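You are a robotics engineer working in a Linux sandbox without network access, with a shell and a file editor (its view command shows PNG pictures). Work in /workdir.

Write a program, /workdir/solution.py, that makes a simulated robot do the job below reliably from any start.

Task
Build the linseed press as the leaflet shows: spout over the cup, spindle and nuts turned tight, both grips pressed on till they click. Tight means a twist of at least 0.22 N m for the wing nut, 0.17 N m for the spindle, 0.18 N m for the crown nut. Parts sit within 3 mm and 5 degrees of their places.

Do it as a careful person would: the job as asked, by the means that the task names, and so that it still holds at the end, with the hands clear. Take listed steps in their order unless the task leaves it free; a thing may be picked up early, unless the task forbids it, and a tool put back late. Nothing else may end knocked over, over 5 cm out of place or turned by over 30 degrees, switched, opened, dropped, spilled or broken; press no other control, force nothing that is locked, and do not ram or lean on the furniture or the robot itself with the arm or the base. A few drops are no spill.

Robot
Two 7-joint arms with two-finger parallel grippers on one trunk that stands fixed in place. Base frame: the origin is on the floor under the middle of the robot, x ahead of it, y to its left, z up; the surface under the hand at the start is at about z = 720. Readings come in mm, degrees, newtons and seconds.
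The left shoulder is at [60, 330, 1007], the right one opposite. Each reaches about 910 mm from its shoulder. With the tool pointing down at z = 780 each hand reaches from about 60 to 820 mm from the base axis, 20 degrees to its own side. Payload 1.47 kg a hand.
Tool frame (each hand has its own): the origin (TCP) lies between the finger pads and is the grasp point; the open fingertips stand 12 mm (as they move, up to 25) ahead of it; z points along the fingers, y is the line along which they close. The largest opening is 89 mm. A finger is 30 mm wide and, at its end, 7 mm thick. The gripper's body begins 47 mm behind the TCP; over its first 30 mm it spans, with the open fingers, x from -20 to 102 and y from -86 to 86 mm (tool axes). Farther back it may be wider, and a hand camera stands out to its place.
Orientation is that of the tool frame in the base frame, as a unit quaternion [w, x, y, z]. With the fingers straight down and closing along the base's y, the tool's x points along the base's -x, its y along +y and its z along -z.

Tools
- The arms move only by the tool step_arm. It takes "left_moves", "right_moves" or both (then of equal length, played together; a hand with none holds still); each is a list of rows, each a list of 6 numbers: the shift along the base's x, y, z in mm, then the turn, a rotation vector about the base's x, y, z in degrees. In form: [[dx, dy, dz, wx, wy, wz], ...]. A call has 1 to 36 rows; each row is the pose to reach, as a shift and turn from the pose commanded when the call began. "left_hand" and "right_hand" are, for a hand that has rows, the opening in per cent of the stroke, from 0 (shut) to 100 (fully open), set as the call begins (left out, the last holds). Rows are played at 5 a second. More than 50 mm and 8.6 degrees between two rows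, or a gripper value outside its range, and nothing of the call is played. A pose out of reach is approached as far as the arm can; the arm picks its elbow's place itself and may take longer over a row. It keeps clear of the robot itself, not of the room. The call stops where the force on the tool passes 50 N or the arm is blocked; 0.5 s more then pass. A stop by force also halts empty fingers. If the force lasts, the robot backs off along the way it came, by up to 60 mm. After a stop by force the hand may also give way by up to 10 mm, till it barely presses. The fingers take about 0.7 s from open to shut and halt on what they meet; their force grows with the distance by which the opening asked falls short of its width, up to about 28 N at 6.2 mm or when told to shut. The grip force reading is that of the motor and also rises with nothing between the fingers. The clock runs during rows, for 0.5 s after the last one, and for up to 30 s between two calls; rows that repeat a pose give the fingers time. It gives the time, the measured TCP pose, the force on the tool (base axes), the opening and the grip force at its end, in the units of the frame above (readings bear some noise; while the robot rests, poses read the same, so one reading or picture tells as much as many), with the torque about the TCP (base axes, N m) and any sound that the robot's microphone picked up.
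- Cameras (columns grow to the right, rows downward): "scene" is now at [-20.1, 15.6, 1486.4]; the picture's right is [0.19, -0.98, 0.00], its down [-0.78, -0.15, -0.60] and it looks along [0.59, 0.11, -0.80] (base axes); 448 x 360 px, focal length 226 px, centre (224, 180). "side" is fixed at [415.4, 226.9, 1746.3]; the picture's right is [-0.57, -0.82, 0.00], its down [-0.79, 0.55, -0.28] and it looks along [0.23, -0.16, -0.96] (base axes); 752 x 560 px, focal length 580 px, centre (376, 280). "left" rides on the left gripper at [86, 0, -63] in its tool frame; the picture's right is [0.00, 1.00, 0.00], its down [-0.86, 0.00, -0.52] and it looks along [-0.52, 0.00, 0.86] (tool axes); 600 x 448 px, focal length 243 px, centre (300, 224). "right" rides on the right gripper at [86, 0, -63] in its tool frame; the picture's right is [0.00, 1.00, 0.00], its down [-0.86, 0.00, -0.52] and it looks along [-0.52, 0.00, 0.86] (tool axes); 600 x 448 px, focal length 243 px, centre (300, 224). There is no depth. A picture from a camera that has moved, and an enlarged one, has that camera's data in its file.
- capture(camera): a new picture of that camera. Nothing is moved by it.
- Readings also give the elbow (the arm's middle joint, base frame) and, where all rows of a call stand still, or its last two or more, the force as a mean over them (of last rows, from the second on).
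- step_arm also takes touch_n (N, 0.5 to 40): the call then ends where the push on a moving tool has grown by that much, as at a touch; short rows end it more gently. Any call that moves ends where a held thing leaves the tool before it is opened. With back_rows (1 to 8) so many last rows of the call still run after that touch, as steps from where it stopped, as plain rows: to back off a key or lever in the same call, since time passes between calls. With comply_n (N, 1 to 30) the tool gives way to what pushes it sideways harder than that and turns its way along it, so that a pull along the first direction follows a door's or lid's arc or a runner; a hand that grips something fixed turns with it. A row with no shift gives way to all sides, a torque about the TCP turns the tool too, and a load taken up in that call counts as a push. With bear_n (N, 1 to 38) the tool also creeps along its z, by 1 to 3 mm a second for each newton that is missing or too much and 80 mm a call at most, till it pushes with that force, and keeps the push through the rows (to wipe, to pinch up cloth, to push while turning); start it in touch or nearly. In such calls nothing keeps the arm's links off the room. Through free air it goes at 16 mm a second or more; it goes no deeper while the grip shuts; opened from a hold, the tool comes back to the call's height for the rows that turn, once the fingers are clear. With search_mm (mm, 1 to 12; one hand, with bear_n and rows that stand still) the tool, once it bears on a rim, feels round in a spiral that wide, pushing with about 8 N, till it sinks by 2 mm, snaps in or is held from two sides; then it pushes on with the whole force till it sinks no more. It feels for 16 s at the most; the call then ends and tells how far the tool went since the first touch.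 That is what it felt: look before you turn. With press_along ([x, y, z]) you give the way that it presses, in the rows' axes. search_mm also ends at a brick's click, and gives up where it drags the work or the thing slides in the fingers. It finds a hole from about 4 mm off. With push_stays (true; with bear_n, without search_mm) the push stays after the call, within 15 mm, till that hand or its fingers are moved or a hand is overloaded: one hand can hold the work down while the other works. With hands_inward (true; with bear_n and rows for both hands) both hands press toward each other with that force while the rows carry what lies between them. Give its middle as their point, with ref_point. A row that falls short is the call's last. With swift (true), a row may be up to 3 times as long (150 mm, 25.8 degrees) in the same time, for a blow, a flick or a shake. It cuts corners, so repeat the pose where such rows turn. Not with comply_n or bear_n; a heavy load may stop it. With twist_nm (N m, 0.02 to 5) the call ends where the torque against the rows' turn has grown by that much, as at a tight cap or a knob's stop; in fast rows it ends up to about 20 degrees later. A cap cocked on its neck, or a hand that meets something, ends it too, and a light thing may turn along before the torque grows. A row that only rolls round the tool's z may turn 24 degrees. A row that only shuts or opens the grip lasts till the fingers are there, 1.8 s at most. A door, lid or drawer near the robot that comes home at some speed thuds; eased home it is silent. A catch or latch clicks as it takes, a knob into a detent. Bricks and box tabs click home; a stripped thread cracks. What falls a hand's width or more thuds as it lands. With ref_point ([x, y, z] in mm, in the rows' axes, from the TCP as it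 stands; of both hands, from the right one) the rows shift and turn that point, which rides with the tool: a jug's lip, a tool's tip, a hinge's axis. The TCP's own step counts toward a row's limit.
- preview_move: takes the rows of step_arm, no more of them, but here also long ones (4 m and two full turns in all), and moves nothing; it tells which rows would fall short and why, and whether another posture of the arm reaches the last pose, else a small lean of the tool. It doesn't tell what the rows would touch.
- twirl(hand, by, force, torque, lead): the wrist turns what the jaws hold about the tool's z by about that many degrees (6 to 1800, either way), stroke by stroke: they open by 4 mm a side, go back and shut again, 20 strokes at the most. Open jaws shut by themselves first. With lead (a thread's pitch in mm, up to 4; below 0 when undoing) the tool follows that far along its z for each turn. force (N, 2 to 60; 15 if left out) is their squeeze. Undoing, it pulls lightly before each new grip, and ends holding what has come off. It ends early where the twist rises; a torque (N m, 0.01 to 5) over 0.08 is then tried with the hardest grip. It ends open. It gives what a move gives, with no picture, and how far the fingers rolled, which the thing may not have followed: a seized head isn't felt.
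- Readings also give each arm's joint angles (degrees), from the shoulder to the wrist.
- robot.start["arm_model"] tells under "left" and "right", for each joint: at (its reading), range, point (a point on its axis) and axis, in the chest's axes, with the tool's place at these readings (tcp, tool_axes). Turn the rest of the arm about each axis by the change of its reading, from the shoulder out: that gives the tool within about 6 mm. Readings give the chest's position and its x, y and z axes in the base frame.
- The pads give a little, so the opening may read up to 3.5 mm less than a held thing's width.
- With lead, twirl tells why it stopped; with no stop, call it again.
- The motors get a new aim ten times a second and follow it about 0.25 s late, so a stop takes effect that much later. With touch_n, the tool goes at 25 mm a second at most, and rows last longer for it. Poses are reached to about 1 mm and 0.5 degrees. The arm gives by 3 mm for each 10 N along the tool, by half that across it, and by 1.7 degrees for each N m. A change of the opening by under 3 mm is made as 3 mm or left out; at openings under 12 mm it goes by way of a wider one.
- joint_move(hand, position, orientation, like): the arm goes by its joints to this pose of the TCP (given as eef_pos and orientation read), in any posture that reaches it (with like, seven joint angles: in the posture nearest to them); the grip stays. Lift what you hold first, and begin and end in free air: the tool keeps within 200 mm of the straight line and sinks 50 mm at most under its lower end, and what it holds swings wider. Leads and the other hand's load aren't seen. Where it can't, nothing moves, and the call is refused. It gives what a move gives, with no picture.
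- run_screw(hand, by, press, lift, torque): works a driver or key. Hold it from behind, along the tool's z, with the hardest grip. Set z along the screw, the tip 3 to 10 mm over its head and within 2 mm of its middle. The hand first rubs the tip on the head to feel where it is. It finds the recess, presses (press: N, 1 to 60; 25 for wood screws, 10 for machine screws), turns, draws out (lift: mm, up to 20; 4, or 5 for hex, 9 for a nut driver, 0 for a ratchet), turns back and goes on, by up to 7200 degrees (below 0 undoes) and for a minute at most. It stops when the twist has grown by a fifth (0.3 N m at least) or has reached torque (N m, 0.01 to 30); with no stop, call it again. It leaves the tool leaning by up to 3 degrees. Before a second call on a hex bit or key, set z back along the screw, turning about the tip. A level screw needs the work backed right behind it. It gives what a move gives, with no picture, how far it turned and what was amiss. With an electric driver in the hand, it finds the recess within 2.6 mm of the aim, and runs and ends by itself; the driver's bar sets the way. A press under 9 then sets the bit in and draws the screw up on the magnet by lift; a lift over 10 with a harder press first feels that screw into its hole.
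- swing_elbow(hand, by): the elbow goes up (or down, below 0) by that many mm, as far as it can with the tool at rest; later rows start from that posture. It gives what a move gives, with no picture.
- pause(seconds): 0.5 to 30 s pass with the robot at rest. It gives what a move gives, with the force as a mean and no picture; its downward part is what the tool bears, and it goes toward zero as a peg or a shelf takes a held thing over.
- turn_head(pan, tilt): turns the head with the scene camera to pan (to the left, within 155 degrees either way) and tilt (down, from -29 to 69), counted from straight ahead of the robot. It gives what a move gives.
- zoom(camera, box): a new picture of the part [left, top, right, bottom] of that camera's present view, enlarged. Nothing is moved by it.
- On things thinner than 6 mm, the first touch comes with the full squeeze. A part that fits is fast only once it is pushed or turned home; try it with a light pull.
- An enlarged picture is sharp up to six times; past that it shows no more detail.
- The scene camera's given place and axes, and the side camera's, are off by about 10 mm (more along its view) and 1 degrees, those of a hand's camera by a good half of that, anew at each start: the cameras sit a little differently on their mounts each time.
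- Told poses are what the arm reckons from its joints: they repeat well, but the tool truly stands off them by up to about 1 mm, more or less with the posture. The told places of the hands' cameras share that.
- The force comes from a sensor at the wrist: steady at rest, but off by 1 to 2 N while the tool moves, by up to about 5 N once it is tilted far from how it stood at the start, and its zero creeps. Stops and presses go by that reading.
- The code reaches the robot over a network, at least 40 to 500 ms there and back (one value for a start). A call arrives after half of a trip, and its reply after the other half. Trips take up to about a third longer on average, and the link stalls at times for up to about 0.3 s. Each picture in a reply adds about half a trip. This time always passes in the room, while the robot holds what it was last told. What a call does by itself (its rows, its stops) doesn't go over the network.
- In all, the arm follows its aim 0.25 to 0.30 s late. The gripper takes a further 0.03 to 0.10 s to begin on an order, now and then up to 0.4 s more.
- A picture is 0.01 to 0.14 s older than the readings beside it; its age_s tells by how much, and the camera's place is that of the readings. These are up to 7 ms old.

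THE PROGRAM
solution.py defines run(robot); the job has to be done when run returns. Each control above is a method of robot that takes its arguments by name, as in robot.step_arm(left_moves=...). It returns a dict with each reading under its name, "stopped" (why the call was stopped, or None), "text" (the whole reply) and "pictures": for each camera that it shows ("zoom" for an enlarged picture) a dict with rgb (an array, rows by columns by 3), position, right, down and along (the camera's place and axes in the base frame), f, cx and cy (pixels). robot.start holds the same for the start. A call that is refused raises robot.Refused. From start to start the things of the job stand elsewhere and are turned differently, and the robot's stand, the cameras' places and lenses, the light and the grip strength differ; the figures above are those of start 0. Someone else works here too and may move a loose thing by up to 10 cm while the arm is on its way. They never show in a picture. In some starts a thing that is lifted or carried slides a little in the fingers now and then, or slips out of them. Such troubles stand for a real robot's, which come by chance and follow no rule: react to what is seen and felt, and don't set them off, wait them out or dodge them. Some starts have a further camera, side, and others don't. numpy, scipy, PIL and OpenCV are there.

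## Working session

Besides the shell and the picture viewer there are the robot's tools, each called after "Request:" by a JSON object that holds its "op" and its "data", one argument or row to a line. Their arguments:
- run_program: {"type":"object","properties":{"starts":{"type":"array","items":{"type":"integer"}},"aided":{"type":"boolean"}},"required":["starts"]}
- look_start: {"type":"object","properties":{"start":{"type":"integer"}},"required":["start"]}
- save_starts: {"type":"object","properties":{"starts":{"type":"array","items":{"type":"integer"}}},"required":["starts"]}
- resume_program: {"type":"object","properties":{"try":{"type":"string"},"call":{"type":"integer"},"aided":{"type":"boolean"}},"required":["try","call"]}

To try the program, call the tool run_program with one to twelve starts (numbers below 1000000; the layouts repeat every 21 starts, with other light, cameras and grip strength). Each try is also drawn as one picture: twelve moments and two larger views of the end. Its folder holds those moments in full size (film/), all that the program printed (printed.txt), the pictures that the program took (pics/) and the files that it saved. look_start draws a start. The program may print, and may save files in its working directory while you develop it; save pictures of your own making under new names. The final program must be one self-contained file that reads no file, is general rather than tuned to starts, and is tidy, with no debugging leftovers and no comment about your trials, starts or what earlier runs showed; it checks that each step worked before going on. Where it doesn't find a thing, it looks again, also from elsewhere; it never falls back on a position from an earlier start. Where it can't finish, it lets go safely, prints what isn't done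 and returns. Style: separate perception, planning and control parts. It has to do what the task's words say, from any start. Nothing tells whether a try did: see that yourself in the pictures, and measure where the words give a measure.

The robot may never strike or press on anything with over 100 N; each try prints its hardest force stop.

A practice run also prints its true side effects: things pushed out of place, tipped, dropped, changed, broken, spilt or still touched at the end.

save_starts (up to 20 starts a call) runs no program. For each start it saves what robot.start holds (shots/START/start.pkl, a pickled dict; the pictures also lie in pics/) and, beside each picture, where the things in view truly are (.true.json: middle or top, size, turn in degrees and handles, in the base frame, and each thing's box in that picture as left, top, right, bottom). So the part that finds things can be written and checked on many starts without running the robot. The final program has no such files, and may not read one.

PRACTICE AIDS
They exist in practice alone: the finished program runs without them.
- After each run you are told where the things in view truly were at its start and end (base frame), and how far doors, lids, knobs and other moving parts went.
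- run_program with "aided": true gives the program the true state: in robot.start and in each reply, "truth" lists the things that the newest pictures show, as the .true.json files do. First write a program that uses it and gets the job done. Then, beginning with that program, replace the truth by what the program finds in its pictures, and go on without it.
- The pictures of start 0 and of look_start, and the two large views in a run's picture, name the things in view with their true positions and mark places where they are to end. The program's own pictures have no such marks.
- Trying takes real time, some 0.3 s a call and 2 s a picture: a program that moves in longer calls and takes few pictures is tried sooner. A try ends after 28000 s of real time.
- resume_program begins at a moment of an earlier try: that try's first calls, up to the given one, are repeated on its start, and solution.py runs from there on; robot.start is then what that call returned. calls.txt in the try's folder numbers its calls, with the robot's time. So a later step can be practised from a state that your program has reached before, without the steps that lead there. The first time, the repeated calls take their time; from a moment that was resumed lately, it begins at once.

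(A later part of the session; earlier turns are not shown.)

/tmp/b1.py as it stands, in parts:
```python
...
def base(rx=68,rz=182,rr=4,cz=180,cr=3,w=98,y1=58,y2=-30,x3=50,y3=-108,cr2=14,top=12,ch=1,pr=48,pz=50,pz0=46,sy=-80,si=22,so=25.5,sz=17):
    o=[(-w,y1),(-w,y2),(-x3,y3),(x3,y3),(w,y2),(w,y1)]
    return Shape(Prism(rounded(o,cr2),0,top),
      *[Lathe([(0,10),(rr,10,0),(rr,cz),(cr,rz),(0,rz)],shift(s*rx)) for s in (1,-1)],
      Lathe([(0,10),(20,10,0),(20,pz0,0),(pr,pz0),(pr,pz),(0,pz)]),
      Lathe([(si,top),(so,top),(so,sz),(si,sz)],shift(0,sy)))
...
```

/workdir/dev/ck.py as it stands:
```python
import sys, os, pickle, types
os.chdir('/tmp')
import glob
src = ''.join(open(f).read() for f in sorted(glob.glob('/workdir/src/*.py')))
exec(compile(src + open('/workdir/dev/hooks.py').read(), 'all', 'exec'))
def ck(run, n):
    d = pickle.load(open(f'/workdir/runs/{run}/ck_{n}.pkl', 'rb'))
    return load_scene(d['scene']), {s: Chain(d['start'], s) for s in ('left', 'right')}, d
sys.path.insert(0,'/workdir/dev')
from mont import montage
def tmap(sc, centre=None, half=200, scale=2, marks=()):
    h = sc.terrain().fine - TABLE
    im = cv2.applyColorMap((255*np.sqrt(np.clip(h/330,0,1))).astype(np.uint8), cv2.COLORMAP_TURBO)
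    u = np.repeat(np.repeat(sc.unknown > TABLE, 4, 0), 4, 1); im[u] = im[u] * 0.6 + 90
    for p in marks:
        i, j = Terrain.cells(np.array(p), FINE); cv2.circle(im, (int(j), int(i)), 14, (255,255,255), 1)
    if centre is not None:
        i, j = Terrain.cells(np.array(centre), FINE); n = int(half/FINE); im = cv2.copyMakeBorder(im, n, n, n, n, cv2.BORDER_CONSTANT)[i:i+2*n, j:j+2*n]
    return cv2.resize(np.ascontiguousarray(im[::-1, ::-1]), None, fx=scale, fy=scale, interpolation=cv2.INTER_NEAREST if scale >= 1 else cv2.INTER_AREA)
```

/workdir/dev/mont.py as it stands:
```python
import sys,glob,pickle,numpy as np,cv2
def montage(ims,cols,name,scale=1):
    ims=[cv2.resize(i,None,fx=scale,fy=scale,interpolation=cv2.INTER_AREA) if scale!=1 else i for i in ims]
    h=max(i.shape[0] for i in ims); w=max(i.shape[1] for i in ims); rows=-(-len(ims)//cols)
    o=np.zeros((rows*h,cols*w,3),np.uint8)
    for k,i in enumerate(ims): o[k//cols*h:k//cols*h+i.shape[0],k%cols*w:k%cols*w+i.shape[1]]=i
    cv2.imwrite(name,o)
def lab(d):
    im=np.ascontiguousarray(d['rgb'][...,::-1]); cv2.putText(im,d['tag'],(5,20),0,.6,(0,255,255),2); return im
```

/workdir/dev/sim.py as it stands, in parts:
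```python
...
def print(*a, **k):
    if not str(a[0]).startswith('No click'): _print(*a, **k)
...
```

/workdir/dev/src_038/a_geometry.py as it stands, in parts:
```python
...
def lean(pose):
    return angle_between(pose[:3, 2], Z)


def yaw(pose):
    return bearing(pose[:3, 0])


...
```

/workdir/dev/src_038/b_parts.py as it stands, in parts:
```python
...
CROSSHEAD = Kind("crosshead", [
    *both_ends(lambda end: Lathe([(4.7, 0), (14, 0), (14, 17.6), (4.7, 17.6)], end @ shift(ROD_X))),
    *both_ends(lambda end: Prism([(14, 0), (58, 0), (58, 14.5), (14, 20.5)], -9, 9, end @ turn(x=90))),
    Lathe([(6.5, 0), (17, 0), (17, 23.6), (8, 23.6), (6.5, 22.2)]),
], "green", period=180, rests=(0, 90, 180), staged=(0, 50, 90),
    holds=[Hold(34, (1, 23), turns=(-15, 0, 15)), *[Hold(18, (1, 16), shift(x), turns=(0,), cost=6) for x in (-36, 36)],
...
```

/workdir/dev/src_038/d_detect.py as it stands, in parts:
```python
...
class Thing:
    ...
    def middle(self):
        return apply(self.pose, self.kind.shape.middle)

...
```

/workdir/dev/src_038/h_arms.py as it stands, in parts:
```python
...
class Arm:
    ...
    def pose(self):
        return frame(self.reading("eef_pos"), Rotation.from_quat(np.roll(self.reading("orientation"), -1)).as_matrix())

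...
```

```bash
cd /workdir; cat src/c_*.py; cat dev/sim.py dev/simall; cat lg
```

```text
# =============================================================================
# Perception: fitting shapes to the edges in pictures
# =============================================================================

class View:
    """A picture with the place of its camera and the things known to stand in the way."""

    def __init__(self, picture, camera, blockers=()):
        self.rgb = picture["rgb"]
        self.camera = camera
        self.focal = float(picture["f"])
        self.centre = np.array([picture["cx"], picture["cy"]], float) - 0.5
        self.size = np.array(self.rgb.shape[1::-1])
        self.blockers = list(blockers)
        self.tone = cv2.GaussianBlur(np.sqrt(self.rgb.astype(np.float32) + 6), (0, 0), 0.8)
        slope = np.linalg.norm(self.tone[::3, 2::3] - self.tone[::3, :-2:3], axis=2) / 2
        self.noise = max(float(np.quantile(slope, 0.35)), 0.012)
        self.oriented = {}

    def around(self, points, margin):
        """The piece of this view that shows the points, with a margin in pixels."""
        pixels = self.project(points)
        low = np.clip(pixels.min(0) - margin, 0, self.size - 16).astype(int)
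        high = np.clip(pixels.max(0) + margin, low + 16, self.size).astype(int)
        piece = copy.copy(self)
        piece.rgb, piece.tone = (np.array(image[low[1]:high[1], low[0]:high[0]]) for image in (self.rgb, self.tone))
        piece.centre, piece.size, piece.oriented = self.centre - low, high - low, {}
        return piece

    @property
    def eye(self):
        return self.camera[:3, 3]

    def project(self, points, camera=None):
        camera = self.camera if camera is None else camera
        local = (np.asarray(points, float) - camera[:3, 3]) @ camera[:3, :3]
        return self.centre + self.focal * local[..., :2] / np.maximum(local[..., 2:], 1e-3)

    def shows(self, points, margin=4):
        pixels = self.project(points)
        ahead = (points - self.eye) @ self.camera[:3, 2] > 10
        return ahead & np.all((pixels > margin) & (pixels < self.size - 1 - margin), axis=-1)

    def hidden(self, points):
        hidden = np.zeros(len(points), bool)
        for shape, pose in self.blockers:
            back = inverse(pose)
            hidden[~hidden] = shape.hides(apply(back, points[~hidden]), apply(back, self.eye))
        return hidden

    def pixel_size(self, point):
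        return max((point - self.eye) @ self.camera[:3, 2], 10.0) / self.focal

    def on_level(self, pixel, z):
        """Where the ray through a pixel meets a level plane."""
        ray = self.camera[:3, :3] @ np.append((np.asarray(pixel) - self.centre) / self.focal, 1)
        return self.eye + ray * (z - self.eye[2]) / ray[2]

    def sample(self, pixels, image=None):
        grid = np.ascontiguousarray(pixels.reshape(len(pixels), -1, 2), np.float32)
        values = cv2.remap(self.tone if image is None else image, grid, None, cv2.INTER_LINEAR,
                           borderMode=cv2.BORDER_REPLICATE)
        return values.reshape(*pixels.shape[:-1], -1)

    def edge_maps(self, shrink):
        """For eight directions, how clearly an edge with that normal runs near each pixel."""
        if shrink not in self.oriented:
            tone = cv2.resize(self.tone, None, fx=1 / shrink, fy=1 / shrink, interpolation=cv2.INTER_AREA)
            gx, gy = (cv2.Sobel(tone, cv2.CV_32F, *order) / 8 for order in ((1, 0), (0, 1)))
            xx, xy, yy = (gx * gx).sum(2), (gx * gy).sum(2), (gy * gy).sum(2)
            strength = np.sqrt(xx + yy)
            around = cv2.blur(strength, (9, 9))
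            clear = strength ** 2 / (strength ** 2 + around ** 2 + (2.5 * self.noise) ** 2)
            direction = np.arctan2(2 * xy, xx - yy)
            maps = [clear * np.maximum(np.cos(direction - k * np.pi / 4), 0) ** 3 for k in range(8)]
            self.oriented[shrink] = [cv2.GaussianBlur(cv2.dilate(m.astype(np.float32), np.ones((2, 2))), (0, 0), 0.7)
                                     for m in maps]
        return self.oriented[shrink]


class Outline:
    """The edge points of a shape that a view should show, and the edges really found near them."""

    def __init__(self, view, shape, pose, spacing=5.0):
        self.view = view
        eye = apply(inverse(pose), view.eye)
        step = max(spacing * view.pixel_size(apply(pose, shape.middle)), 0.4)
        points, tangents = shape.edges(eye, step)
        keep = view.shows(apply(pose, points))
        keep[keep] = ~shape.hides(points[keep], eye)
        keep[keep] = ~view.hidden(apply(pose, points[keep]))
        self.points, self.tangents = points[keep], tangents[keep]
        self.lay(pose)

    def __len__(self):
        return len(self.points)

    def lay(self, pose):
        self.pixels = self.view.project(apply(pose, self.points))
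        self.along = unit(self.view.project(apply(pose, self.points + 0.1 * self.tangents)) - self.pixels)
        self.normals = self.along[:, ::-1] * (1, -1)

    def search(self, reach):
        """Finds, along each normal, the sub-pixel offsets of edges and how clear they are."""
        across = np.arange(-reach - 2, reach + 3.0)
        grid = (self.pixels[:, None, None] + across[None, :, None, None] * self.normals[:, None, None]
                + np.arange(-3, 4, 1.5)[None, None, :, None] * self.along[:, None, None])
        profile = self.view.sample(grid).mean(2)
        slope = np.linalg.norm(profile[:, 2:] - profile[:, :-2], axis=2) / 2
        before, middle, after = slope[:, :-2], slope[:, 1:-1], slope[:, 2:]
        peak = (middle >= before) & (middle > after)
        self.offsets = across[2:-2] + 0.5 * (before - after) / np.minimum(before - 2 * middle + after, -1e-6) * peak
        floor = 2.2 * self.view.noise + 0.15 * slope.max(1, keepdims=True)
        self.clarity = peak * middle ** 4 / (middle ** 4 + floor ** 4)

    def pull(self, at, spread):
        """For model edges at these offsets: the way to the edges that match them, and their weight."""
        gap = self.offsets - at[:, None]
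        weight = self.clarity * np.exp(-0.5 * (gap / spread) ** 2)
        total = weight.sum(1)
        return (weight * gap).sum(1) / np.maximum(total, 1e-9), total / (total + 0.15)

    def agreement(self):
        """For each edge point, how well an edge of the picture lies right on it."""
        self.search(3)
        return (self.clarity * np.exp(-0.5 * (self.offsets / 1.2) ** 2)).max(1)

    def votes(self, reach, shrink):
        """The mean edge response for each shift of the whole outline by up to reach shrunk pixels."""
        maps = self.view.edge_maps(shrink)
        rows, columns = maps[0].shape
        total = np.zeros((2 * reach + 1, 2 * reach + 1), np.float32)
        kinds = np.round(np.arctan2(self.normals[:, 1], self.normals[:, 0]) * 8 / np.pi).astype(int) % 8
        weights = (np.bincount(kinds)[kinds] + 3.0) ** -0.5
        corners = np.round((self.pixels + 0.5) / shrink).astype(int) - reach
        for (u, v), kind, weight in zip(corners, kinds, weights / weights.sum()):
            u0, v0, u1, v1 = max(u, 0), max(v, 0), min(u + len(total), columns), min(v + len(total), rows)
            if u1 > u0 and v1 > v0:
                total[v0 - v:v1 - v, u0 - u:u1 - u] += weight * maps[kind][v0:v1, u0:u1]
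        return total


def adjust(scene, slack, spreads=(4.0, 2.5, 1.5, 1.0)):
    """Finds the parameters that lay the model's edges on those of the pictures.

    scene(parameters) lists (view, camera, shape, pose); slack tells how far each parameter may
    be off zero. Returns the parameters, the share of edges that agree and the number of points.
    """
    slack = np.asarray(slack, float)
    values = np.zeros(len(slack))
    outlines = []
    for index, spread in enumerate(spreads):
        items = scene(values)
        if index in (0, 2):
            outlines = [Outline(view, shape, view.camera @ inverse(camera) @ pose)
                        for view, camera, shape, pose in items]
        used = [k for k, outline in enumerate(outlines) if len(outline)]
        if not used:
            return values, 0.0, 0
        nudged = [scene(values + 0.01 * step) for step in np.eye(len(values))]
        slopes = []
        for k in used:
            outline, (view, camera, _, pose) = outlines[k], items[k]
            outline.lay(view.camera @ inverse(camera) @ pose)
            outline.search(int(2.5 * spread) + 2)
            pixels = np.array([view.project(apply(other[k][3], outline.points), other[k][1]) for other in nudged])
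            slopes.append(((pixels - outline.pixels) * outline.normals).sum(2).T / 0.01)
        slope = np.vstack(slopes)
        change = np.zeros(len(values))
        for _ in range(6):
            gap, weight = map(np.concatenate, zip(*(outlines[k].pull(s @ change, spread)
                                                    for k, s in zip(used, slopes))))
            weight = weight / spread ** 2
            matrix = slope.T @ (weight[:, None] * slope) + np.diag(slack ** -2)
            change += np.linalg.solve(matrix, slope.T @ (weight * gap) - (values + change) / slack ** 2)
        values = values + change
    agreement = []
    for outline, (view, camera, _, pose) in zip(outlines, scene(values)):
        if len(outline):
            outline.lay(view.camera @ inverse(camera) @ pose)
            agreement.append(outline.agreement())
    agreement = np.concatenate(agreement)
    return values, float(agreement.mean()), len(agreement)


class Fit:
    """A pose found for a shape, with the share of its edge points that the pictures confirm."""

    CHANCE = 0.35  # about the share that a wrong pose can reach

    def __init__(self, pose, score=0.0, points=0):
        self.pose, self.score, self.points = pose, score, points

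    @property
    def evidence(self):
        return (self.score - self.CHANCE) * self.points

    @property
    def sure(self):
        return self.score > 0.5 and self.evidence > 20


def refine(views, shape, pose, slack, axes=None, spreads=(4.0, 2.5, 1.5, 1.0)):
    """Fits a pose that is nearly right. slack: three shifts and three turns along the given axes."""
    axes = np.eye(3) if axes is None else axes[:3, :3]
    slack = np.asarray(slack, float)
    free = slack > 0
    pivot = apply(pose, shape.middle)

    def placed(values):
        step = np.zeros(6)
        step[free] = values
        return moved(turned_about(pose, pivot, axes @ step[3:]), axes @ step[:3])

    def scene(values):
        at = placed(values)
        return [(view, view.camera, shape, at) for view in views]

    values, score, points = adjust(scene, slack[free], spreads)
    return Fit(placed(values), score, points)


def sweep(view, shape, poses, reach, plane=(X, Y), keep=3):
    """Slides each pose by up to reach in a plane and returns the best few places, best first."""
    found = []
    for pose in poses:
        middle = apply(pose, shape.middle)
        size = view.pixel_size(middle)
        shrink = int(np.clip(round(0.5 / size), 1, 4))
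        outline = Outline(view, shape, pose, spacing=4.0 * shrink)
        if len(outline) < 12:
            continue
        middle = apply(pose, outline.points.mean(0))
        slope = np.column_stack([view.project(middle + way) - view.project(middle) for way in plane])
        span = int(min(reach * np.abs(slope).sum(1).max() / shrink, 110)) + 1
        votes = outline.votes(span, shrink)
        rows, columns = np.nonzero(votes >= cv2.dilate(votes, np.ones((5, 5))))
        steps = np.linalg.solve(slope, np.array([columns - span, rows - span], float) * shrink).T
        scores = votes[rows, columns] * (np.linalg.norm(steps, axis=1) <= reach)
        found += [Fit(moved(pose, steps[k] @ np.array(plane)), float(scores[k]), len(outline))
                  for k in np.argsort(-scores)[:keep] if scores[k] > 0]
    return sorted(found, key=lambda fit: -fit.score)[:keep]


def locate(view, shape, poses, reach, slack, axes=None, keep=3):
    """Searches about the given poses, in the plane of the first two axes, and returns the best fit."""
    plane = (X, Y) if axes is None else axes[:3, :2].T
    fits = [refine([view], shape, rough.pose, slack, axes) for rough in sweep(view, shape, poses, reach, plane, keep)]
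    return max(fits, key=lambda fit: fit.score, default=Fit(poses[0]))


def follow(view, shape, pose, reach, slack, turns=(0,)):
    """Fits a shape that should have this pose, and searches round it where that does not fit well."""
    fit, middle = refine([view], shape, pose, slack), apply(pose, shape.middle)
    planes = [(X, Y)]
    if unit(view.eye - middle)[2] < 0.6:
        planes.append((unit(np.cross(view.eye - middle, Z)), Z))
    poses = [turned_about(pose, middle, angle * Z) for angle in turns]
    for plane in planes if fit.score < 0.82 else ():
        others = [refine([view], shape, rough.pose, slack) for rough in sweep(view, shape, poses, reach, plane)]
        other = max(others, key=lambda other: other.score, default=fit)
        if other.score > fit.score + 0.03 and other.evidence > fit.evidence:
            fit = other
    return fit


def refine_in_all(views, shape, pose, slack):
    """Fits a pose to views from several sides, which may disagree by a trifle. slack is along the shape's axes."""
    pose = refine(views, shape, pose, slack, pose, (9.0, 6.0, 4.0, 3.0)).pose
    fits = [refine([view], shape, pose, (0.6, 0.6, 0.3, 0, 0, 0)) for view in views]
    points = sum(fit.points for fit in fits)
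    return Fit(pose, sum(fit.score * fit.points for fit in fits) / max(points, 1), points)
"""Planning-only simulation: perfect perception and tracking. usage: sim.py layout[,layout...] [verbose]"""
exec(open('/workdir/dev/ck.py').read())
import time
VERB = [False]
def say(*a):
    if VERB[0]: print('   ', *a)
class Fake:
    class Refused(Exception): pass
    def __init__(s, start):
        s.start = start; s.r = dict(start); s.ch = {k: Chain(start, k) for k in ('left', 'right')}; s.aim = {}; s.job = None; s.held = None; s.notes = []
    def put(s, side, pose):
        a, c = s.ch[side].solve([pose])
        s.aim[side] = pose
        s.r[side + '_eef_pos'] = pose[:3, 3]; s.r[side + '_orientation'] = np.roll(Rotation.from_matrix(pose[:3, :3]).as_quat(), 1); s.r[side + '_joint angles'] = a[0]
        tool = s.ch[side].forward(a)[0][0]
        if distance(tool, pose)[0] > 3: s.notes.append(f'unreach{s.job.done}:{pose[:3,3].round().tolist()}')
        s.r['stopped'] = None; s.r['text'] = ''
        return dict(s.r)
    def step_arm(s, **k):
        side = 'left' if 'left_moves' in k else 'right'; row = np.array(k[side + '_moves'][-1]); a = s.aim[side]
        if side + '_hand' in k: s.r[side + '_gripper_width'] = k[side + '_hand'] * STROKE / 100
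        return s.put(side, frame(a[:3, 3] + row[:3], rotation(row[3:]) @ a[:3, :3]))
    def joint_move(s, hand, position, orientation, like):
        return s.put(hand, frame(position, Rotation.from_quat(np.roll(orientation, -1)).as_matrix()))
def _shut(self, width): self.open_to(width - 1); return True
Arm.shut_on = Arm.pinch = _shut
Scene.look_at = lambda *a: True
Scene.look_at_press = lambda *a: True
Hands.look_in_hand = lambda *a: None
Eye.close_up = lambda self, *a, **k: types.SimpleNamespace(eye=(self.arm.pose @ self.mount)[:3, 3])
def follow(view, shape, pose, *a, **k): return Fit(pose, .9, 500)
def _rt(self, step):
    c = step.carrier(self.scene); self.hands.two_views(apply(c.pose, step.turned.middle), step.turned.radius + 8, c); c.rest_at(c.pose @ turn(z=RNG.uniform(0, 180)))
Fitter.read_turn = _rt
def _lower(self, step, seat):
    h = self.hands; h.arm.move(shift(z=step.short) @ h.load.tool_for(seat, step.period)); return True
Fitter.lower = _lower
_screw = Fitter.screw
def _tight(self, thread): return .5
Fitter.tighten = _tight
_roll = Arm.roll
def roll(self, angle, sink=0., **k):
    _roll(self, angle, sink); return 'twist' if 'twist_nm' in k and 'bear_n' not in k else None
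Arm.roll = roll
_ng = Fitter.new_grip
def ng(self, thread, centre):
    _ng(self, thread, centre); self.hands.arm.open_to(self.scene.built[-1].kind.holds[0].width)
Fitter.new_grip = ng
_open = Arm.open_to
def open_to(self, opening):
    if opening == 0 and sys._getframe(1).f_code.co_name == 'screw': opening = self.link.robot.job.scene.built[-1].kind.holds[0].width
    return _open(self, opening)
Arm.open_to = open_to
_press = Fitter.press
def press(self, step): self.presses[step] = 5; _press(self, step)
Fitter.press = press
def _examine(self, kind, spot, guesses=(), subject=None):
    self.two_views(spot + 8 * Z, kind.shape.radius + 25, subject)
    return Thing(kind, guesses[0], .9, True)
Hands.examine = _examine
Hands.find_press = lambda self: None
Hands.survey = lambda self, except_for=None: []
_plan0 = plan_transfer
def plan_transfer(kind, *a, **k):
    t = time.process_time(); p = _plan0(kind, *a, **k)
    say('PLAN', kind.name, f'{time.process_time()-t:.1f}s', p and (p.side, round(float(p.cost), 1), 'lean', round(180 - lean(p.source @ p.grasp.pose)), round(180 - lean(p.target @ p.grasp.pose)), 'tcp', p.grasp.pose[:3, 3].round().tolist(), 'w', p.grasp.width, 'from', p.source[:3, 3].round().tolist(), 'to', p.target[:3, 3].round().tolist(), round(lean(p.target))))
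    return p
_T0 = Trouble.__init__
def _t(self, *a): say('TROUBLE', *a, sys._getframe(2).f_code.co_name, sys._getframe(3).f_code.co_name); NOTES.append(f'T{JOB[0].done}:' + a[0][:30]); _T0(self, *a)
Trouble.__init__ = _t
def note(cls, name):
    f = getattr(cls, name)
    def g(self, thing, *a, **k):
        r = f(self, thing, *a, **k); (r or r is None) and NOTES.append(f'{name}{JOB[0].done}:{thing.kind.name}'); return r
    setattr(cls, name, g)
for _n in ('move_aside', 'draw_near'):
    if hasattr(Hands, _n): note(Hands, _n)
_haul = Hands.haul
def haul(self, thing, plan):
    NOTES.append(f'{"grip" if plan.opening else "rake"} {plan.side} lean {180-lean(plan.pose):.0f} at {(plan.pose[:3, 3]-thing.middle).round().tolist()} way {plan.way.round().tolist()}'); _haul(self, thing, plan)
    if plan.opening > 60 and thing.kind is not BASE:
        along = bearing(thing.pose[:3, 0 if thing.kind.period else 2]); thing.rest_at(turned_about(thing.pose, thing.middle, wrap(bearing(plan.pose[:3, 1]) + 90 - along, 180) * Z))
Hands.haul = haul
_det = Router.detour
def detour(self, start, goal):
    t = time.process_time(); r = _det(self, start, goal); NOTES.append(f'detour{JOB[0].done}:{None if r is None else len(r)}/{time.process_time()-t:.1f}s')
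    say('DETOUR', start[:3, 3].round(), goal[:3, 3].round(), None if r is None else self.chain.forward(r)[0][:, :3, 3].round().tolist()); return r
Router.detour = detour
NOTES = []; JOB = [None]; RNG = np.random.default_rng(0)
_print = print
def scene_of(n):
    return ck(f'{"027" if n < 12 else "028"}_start{n}', 46)
def make(n, edit=None):
    sc, _, d = scene_of(n)
    sc.unknown[:21] = TABLE
    for t in sc.loose:
        if t.kind is RING: sc.unknown[tuple(slice(c - 4, c + 5) for c in Terrain.cells(t.middle, COARSE))] = TABLE
        t.rest_at(moved(t.pose, (TABLE + 12 * (t.kind is PILLAR) - t.points[:, 2].min()) * Z))
    if edit: edit(sc)
    rb = Fake(d['start']); job = rb.job = JOB[0] = Job(rb); job.scene.__dict__.update(sc.__dict__); NOTES.clear(); rb.notes = NOTES
    for side, arm in job.hands.arms.items():
        job.hands.link.readings = rb.put(side, d['aims'][side]); arm.aim = d['aims'][side]
    return job
def simulate(n, edit=None, steps=None):
    job = make(n, edit); t = time.process_time()
    if job.scene.missing(): NOTES.append('MISSING ' + str({k.name: c for k, c in job.scene.missing().items()}))
    global ATTEMPTS; ATTEMPTS = 3
    job.draw_base_near()
    for step in STEPS[:steps]:
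        say('STEP', job.done, step.kind.name)
        try: job.do(step)
        except Trouble as e:
            NOTES.append(f'FAIL{job.done}:{step.kind.name}'); sc = job.scene; job.hands.load = None; sc.lost.clear()
            if len(sc.built) == job.done:
                things = [t_ for t_ in sc.loose if t_.kind is step.kind]
                if things: NOTES.append(str(things[0].middle[:2].round().tolist())); sc.loose.remove(things[0])
                sc.built.append(Thing(step.kind, step.seat_pose(sc)))
            job.done += 1
            for side, arm in job.hands.arms.items():
                job.hands.link.readings = job.hands.link.robot.put(side, station(400, 480 * np.sign(arm.chain.shoulder[1]))); arm.aim = arm.pose
    print(n, f'{time.process_time()-t:.0f}s', [x for i, x in enumerate(NOTES) if x not in NOTES[:i]], flush=True)
    return job
def print(*a, **k):
    if not str(a[0]).startswith('No click'): _print(*a, **k)
if __name__ == '__main__' and sys.argv[0].endswith('sim.py'):
    VERB[0] = len(sys.argv) > 2
    for n in sys.argv[1].split(','): simulate(int(n))
#!/bin/bash
export OMP_NUM_THREADS=1 OPENBLAS_NUM_THREADS=1; cd /workdir
(timeout 570 python3 dev/sim.py $1 > /tmp/s1.txt 2>&1 &  timeout 570 python3 dev/sim.py $2 > /tmp/s2.txt 2>&1; wait); cut -c1-800 /tmp/s1.txt /tmp/s2.txt | sed "s/'//g" | tail -50
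#!/bin/bash
# usage: lg RUNDIR [from call] [to call] [grep -E filter]; N= lines, W= width
awk -v a=${2:-0} -v b=${3:-99999} '{n=$1; gsub(/[\[\]]/,"",n); if ($1 ~ /^\[[0-9]+\]/) {on=(n+0>=a && n+0<=b)}; if (on) print}' /workdir/runs/$1/log.txt | sed -E "s/\[ +/[/g; s/ +\]/]/g; s/  +/ /g; s/, / /g; s/step_arm/s/; s/joint_move/J/; s/ -?0\. -?0\. -?0\.\]/]/; s/ q *$//; s/ q \| *$//; s/'//g; s/STOP in row [0-9]+ \([a-z]+ hand\):/STOP/; s/; the commanded pose now lies on the row.s line as far along as the tool got//; s/(left|right)_hand/hand/" | grep -v '^ *~~\|^ *\^^' | grep -E "${4:-.}" | cut -c1-${W:-190} | head -${N:-60}
```

```bash
cd /workdir; grep -n "would meet" runs/0*/log.txt | awk -F: '{print $1}' | sort | uniq -c; grep -h "would meet" runs/038_start40/log.txt | head -3 | cut -c1-500; grep -h "REFUSED" runs/0*/log.txt | sed 's/^\[[0-9]*\] //' | cut -c1-150 | sed -E 's/[-0-9.]+/N/g' | sort | uniq -c | sort -rn | head; grep -h -o "out of reach.*" runs/03*/log.txt | sed -E 's/[-0-9.]+/N/g' | cut -c1-160 | sort | uniq -c | sort -rn | head
```

```text
     10 runs/038_start40/log.txt
[835] 1310.9 step_arm l 10x[   0.    0. -180.    0.    0.    0.]  -> [379.4, -210.0, 962.4] F [-0.4, -0.5, 0.5] M [0.03, 0.08, 0.15] w 60.1   left hand out of reach, approached as far as the arm can: row 2 (row 2: the arm would meet the other arm; short by 25.0 mm and 0.0 degrees)
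[846] 1324.6 step_arm l 1x[ 0.  0. 30.  0.  0.  0.]  -> [378.2, -212.1, 817.2] F [-0.4, -0.3, 0.3] w 22.3   left hand out of reach, approached as far as the arm can: row 1 (row 1: the arm would meet the other arm; short by 15.0 mm and 0.0 degrees)
[848] 1326.4 step_arm l 1x[ 0.    0.   20.63  0.    0.    0.  ]  -> [378.2, -212.3, 817.3] F [-0.3, -0.3, 0.2] w 22.3   left hand out of reach, approached as far as the arm can: row 1 (row 1: the arm would meet the other arm; short by 21.0 mm and 0.0 degrees)
    101 joint_move REFUSED it found no way there; nothing moved
     10 out of reach, approached as far as the arm can: row N (row N: the arm would meet the other arm; short by N mm and N degrees)
      1 out of reach, approached as far as the arm can: row N (row N: the arm is stretched; short by N mm and N degrees)
```

```bash
cd /workdir; N=40 W=260 ./lg 038_start40 825 850
```

```text
[825] 1295.7 J r {position: [399.0 -209.9 775.7]} -> [399.0 -209.5 775.5] F [-0.7 0.1 -1.3] w 22.7 [18 6 0 145 4 36 15] 
[826] 1296.9 s r 3x[0. 0. 0.] -> [398.9 -209.6 775.4] F [-0.5 -0.2 -1.2] w 22.7 
[827] FIT look_in_hand grip 0.74 n=423 at [416.5 -209.7 757.] d [0.1 -0. 0.7] w [-0.7 -0.3 0.1]
[828] 1298.1 s r 2x[-0.05 0.01 -15.71 0. 0.26 -0.09] -> [399.2 -209.7 760.3] F [-0.4 0.2 -1.2] w 22.7 
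[829] 1300.4 s r 9x[0. 0. -13.] {touch_n: 3} -> [398.7 -209.7 750.7] F [-0.7 0.1 -0.9] w 22.7 [18 11 1 145 4 32 15] STOP touch; the commanded pose now lies on the rows line as far along as the tool got 
[830] 1301.4 s r 1x[0. 0. 0.] {hand: 39.4} -> [398.7 -209.7 750.6] F [-0.7 0.2 -0.9] w 35.6 gf 0.1 
[831] 1302.8 s r 4x[0. 0.19 45.] -> [398.5 -209.8 795.6] F [-0.6 0.3 -1.4] w 35.6 
[831] PLAN grip 0.1s (left 16.8 lean 60 30 tcp [-15.0 0.0 38.0] w 23 from [416.0 -210.0 732.0] to [505.0 -24.0 927.0] 0 39.0 35.0)
[832] 1304.2 s r 3x[0. 0. 90.] -> [398.0 -210.2 885.4] F [-0.6 0.1 -0.9] w 35.6 
[833] 1306.0 J r {position: [337.7 -480.0 1083.5]} -> [337.3 -480.4 1084.0] F [-0.6 0.3 -0.8] w 35.6 [-36 -45 0 140 11 71 -38] 
[834] 1309.9 J l {position: [378.9 -210.0 981.9]} -> [378.3 -210.1 981.7] F [-0.1 -0.6 0.8] M [0.02 0.14 0.15] w 60.1 [75 22 1 102 -71 63 115] 
[835] 1310.9 s l 10x[0. 0. -180.] -> [379.4 -210.0 962.4] F [-0.4 -0.5 0.5] M [0.03 0.08 0.15] w 60.1 left hand out of reach approached as far as the arm can: row 2 (row 2: the arm would meet the other arm; short by 25.0 mm and 0.0 degrees)
[835] TROUBLE the arm does not reach that far
[836] 1311.9 s l 1x[0. 0. 0.] {hand: 83.4} -> [379.4 -210.0 962.3] F [-0.4 -0.5 0.6] M [0.03 0.1 0.17] w 74.2 gf 0.1 
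[837] 1313.3 s l 4x[0. 0. 35.] -> [378.8 -209.7 997.3] F [-0.1 -0.8 0.4] M [0.04 0.1 0.19] w 74.2 
[837] PLAN grip 0.1s (left 16.8 lean 60 30 tcp [-15.0 0.0 38.0] w 23 from [416.0 -210.0 732.0] to [505.0 -24.0 927.0] 0 39.0 35.0)
[838] 1314.8 J l {position: [378.9 -210.0 801.9]} -> [379.7 -209.4 802.2] F [-0.3 -0.6 0.9] M [0.01 0.15 0.14] w 74.2 [75 41 -1 101 -80 58 135] 
[839] 1316.0 s l 3x[0. 0. 0.] -> [379.1 -209.8 802.1] F [-0.5 -0.5 0.7] M [0.02 0.11 0.14] w 74.2 
[840] 1317.0 s l 1x[0. 0. 0.] {hand: 100.0} -> [379.1 -209.8 802.1] F [-0.5 -0.6 0.9] M [0.02 0.12 0.15] w 88.9 gf 0.1 
[841] FIT look_at grip 0.80 n=250 at [415.5 -212.3 732.4] d [-1. -2.3 0.9] w [-0. -0. -0.]
[841] FIT look_at grip 0.80 n=250 at [415.5 -212.3 732.4] d [0. -0. 0.] w [-0. -0. 0.]
[842] 1318.2 s l 2x[-0.97 -2.28 -15.01 -0. -0.03 -0.03] {hand: 43.9} -> [377.6 -212.7 787.3] F [-0.4 -0.7 0.7] M [0.03 0.11 0.16] w 39.2 gf 0.1 
[843] 1320.8 s l 10x[0. -0. -40.] {touch_n: 5} -> [377.7 -212.1 746.8] F [-0.5 -0.8 0.8] M [0.05 0.11 0.18] w 39.2 
[844] 1322.0 s l 1x[0. 0. 0.] {hand: 0.0} -> [377.7 -212.0 746.9] F [-0.6 -0.6 1.0] M [0.04 0.07 0.17] w 22.3 gf 27.7 
[845] 1323.8 s l 6x[0. 0. 55.] -> [378.2 -212.0 801.8] F [-0.1 -0.7 0.4] M [0.04 0.1 0.15] w 22.3 
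[846] 1324.6 s l 1x[0. 0. 30.] -> [378.2 -212.1 817.2] F [-0.4 -0.3 0.3] w 22.3 left hand out of reach approached as far as the arm can: row 1 (row 1: the arm would meet the other arm; short by 15.0 mm and 0.0 degrees)
[846] TROUBLE the arm does not reach that far
[847] 1325.4 s l 1x[0. 0. 0.] {touch_n: 15} -> [378.2 -212.3 817.3] F [-0.5 -0.4 0.2] w 22.3 
[848] 1326.4 s l 1x[0. 0. 20.63] -> [378.2 -212.3 817.3] F [-0.3 -0.3 0.2] w 22.3 left hand out of reach approached as far as the arm can: row 1 (row 1: the arm would meet the other arm; short by 21.0 mm and 0.0 degrees)
[848] TROUBLE the arm does not reach that far
[849] 1327.2 s l 1x[0. 0. 0.] {touch_n: 15} -> [378.2 -212.3 817.3] F [-0.3 -0.4 0.2] w 22.3 
[850] 1328.1 s l 1x[0. 0. 20.53] -> [378.2 -212.3 817.3] F [-0.5 -0.5 0.3] M [0.02 0.05 0.14] w 22.3 left hand out of reach approached as far as the arm can: row 1 (row 1: the arm would meet the other arm; short by 20.0 mm and 0.0 degrees)
[850] TROUBLE the arm does not reach that far
```

```bash
cd /workdir; cat > /tmp/t1.py <<'E'
exec(open('/workdir/dev/ck.py').read())
sc, chains, d = ck('038_start48', 389)
for t in sc.loose: print(t.kind.name, t.middle.round(), round(yaw(t.pose)), round(lean(t.pose)))
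print(sc.base.pose[:3,3], yaw(sc.base.pose), {s:c.shoulder for s,c in chains.items()})
t=[t for t in sc.loose if t.kind is CROSSHEAD][0]
cv2.imwrite('/tmp/m.png', tmap(sc, t.middle-np.array([120,0,0]), 280, 2))
E
python3 /tmp/t1.py; N=40 W=200 ./lg 038_start48 389 520 'PLAN|TROUBLE|bear_n|identify|STEP'; for r in runs/03[4-8]_start{6,27,48}; do [ -d $r ] && echo $r $(tail -2 $r/printed.txt | cut -c1-200); done
```

```text
crown nut [658. 124. 730.] 0 0
washer [ 563. -374.  723.] 0 0
washer [477. -58. 723.] 0 0
wing nut [366. -41. 730.] 38 0
rack [ 646. -254.  746.] 89 0
wing nut [409.  90. 730.] 131 0
bar [ 578. -262.  734.] 96 0
crosshead [ 916. -244.  732.] 112 0
grip [ 777. -201.  731.] -40 90
grip [434. 212. 731.] -163 90
spindle [ 423. -196.  732.] -177 80
[625.18 -40.54 720.5 ] -93.66118567026024 {'left': array([  59.87,  330.02, 1007.  ]), 'right': array([  60.13, -329.98, 1007.  ])}
[389] =========== STEP 10 crosshead cpu 883 wall 1635
[389] PLAN crosshead 0.9s None
[389] PLAN crosshead 0.5s None
[389] PLAN crosshead 0.3s None
[389] PLAN crosshead 1.7s None
[389] PLAN crosshead 0.9s None
[389] PLAN crosshead 0.9s None
[389] PLAN crosshead 0.9s (right 26.6 lean 45 45 tcp [-74.0 -2.0 31.0] w 28 from [916.0 -244.0 720.0] to [916.0 -244.0 720.0] 0 35.0 35.0)
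[389] PLAN crosshead 0.9s None
[389] PLAN crosshead 1.0s (right 19.6 lean 45 45 tcp [17.0 4.0 30.0] w 34 from [916.0 -244.0 720.0] to [916.0 -244.0 720.0] 0 50.0 50.0)
[389] PLAN crosshead 0.9s None
[389] PLAN crosshead 0.8s (right 13.6 lean 45 45 tcp [10.0 3.0 30.0] w 34 from [916.0 -244.0 720.0] to [916.0 -244.0 720.0] 0 50.0 50.0)
[389] PLAN crosshead 0.9s (right 25.9 lean 45 45 tcp [-77.0 5.0 31.0] w 28 from [916.0 -244.0 720.0] to [916.0 -244.0 720.0] 0 44.0 44.0)
[397] 790.2 s r 25x[-49.75 -4.99 -0.] {bear_n: 8 press_along: [0 0 -1]} -> [842.3 -251.0 745.9] F [5.0 -2.6 7.9] M [0.23 0.0 0.36] w 0.0 
[406] FIT identify crosshead spot [869.68 -248.71 720.] 0.57 n=724 mid [916.59 -244.41 731.74] lean 173
[418] FIT identify crosshead spot [914.17 -242.32 720.] 0.86 n=728 mid [915.74 -244.05 732.97] lean 0
[418] PLAN crosshead 0.4s None
[418] PLAN crosshead 0.4s None
[418] PLAN crosshead 0.4s None
[418] PLAN crosshead 1.1s None
[418] PLAN crosshead 1.1s None
[418] PLAN crosshead 1.1s None
[418] PLAN crosshead 1.2s (right 26.8 lean 45 45 tcp [-74.0 -2.0 31.0] w 28 from [916.0 -244.0 720.0] to [916.0 -244.0 720.0] 0 35.0 35.0)
[418] PLAN crosshead 1.1s None
[418] PLAN crosshead 1.1s (right 19.8 lean 45 45 tcp [17.0 4.0 30.0] w 34 from [916.0 -244.0 720.0] to [916.0 -244.0 720.0] 0 50.0 50.0)
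[418] PLAN crosshead 1.1s None
[418] PLAN crosshead 1.0s (right 13.8 lean 45 45 tcp [10.0 3.0 30.0] w 34 from [916.0 -244.0 720.0] to [916.0 -244.0 720.0] 0 50.0 50.0)
[418] PLAN crosshead 1.2s (right 26.2 lean 45 45 tcp [-77.0 5.0 31.0] w 28 from [916.0 -244.0 720.0] to [916.0 -244.0 720.0] 0 44.0 44.0)
[426] 878.1 s r 25x[-49.75 -5. -0.] {bear_n: 8 press_along: [0 0 -1]} -> [842.0 -251.1 746.2] F [5.1 -2.4 7.7] M [0.27 0.01 0.38] w 0.0 
[435] FIT identify crosshead spot [869.43 -248.74 720.] 0.57 n=722 mid [916.57 -244.27 731.58] lean 173
[447] FIT identify crosshead spot [914.1 -242. 720.] 0.87 n=728 mid [916.35 -244.15 733.17] lean 0
[447] PLAN crosshead 0.4s None
[447] PLAN crosshead 0.4s None
[447] PLAN crosshead 0.4s None
[447] PLAN crosshead 1.0s None
[447] PLAN crosshead 1.0s None
[447] PLAN crosshead 1.0s None
[447] PLAN crosshead 1.0s (right 26.9 lean 45 45 tcp [74.0 2.0 31.0] w 28 from [916.0 -244.0 720.0] to [916.0 -244.0 720.0] 0 35.0 35.0)
[447] PLAN crosshead 1.0s None
[447] PLAN crosshead 1.0s (right 20.0 lean 45 45 tcp [17.0 4.0 30.0] w 34 from [916.0 -244.0 720.0] to [916.0 -244.0 720.0] 0 50.0 50.0)
runs/034_start6 [('drip pan', [614.0, -39.0, 781.0], -93.0, 0), ('crosshead', [897.0, -246.0, 732.0], 116.0, 0)] done 10 calls 310 cpu 0 wall 10 []
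runs/036_start27 The press is built. done 20 calls 953 cpu 312 wall 2869 ['742:crown nut slipped out']
runs/038_start48 off 1.7 0.7 0.7 1.3 1.7 1.3 done 20 calls 1106 cpu 1158 wall 3558 ['71:pan is not where', '175:pan does not sit', '494:crosshead slipped out of', '580:wing nut slipped out']
```

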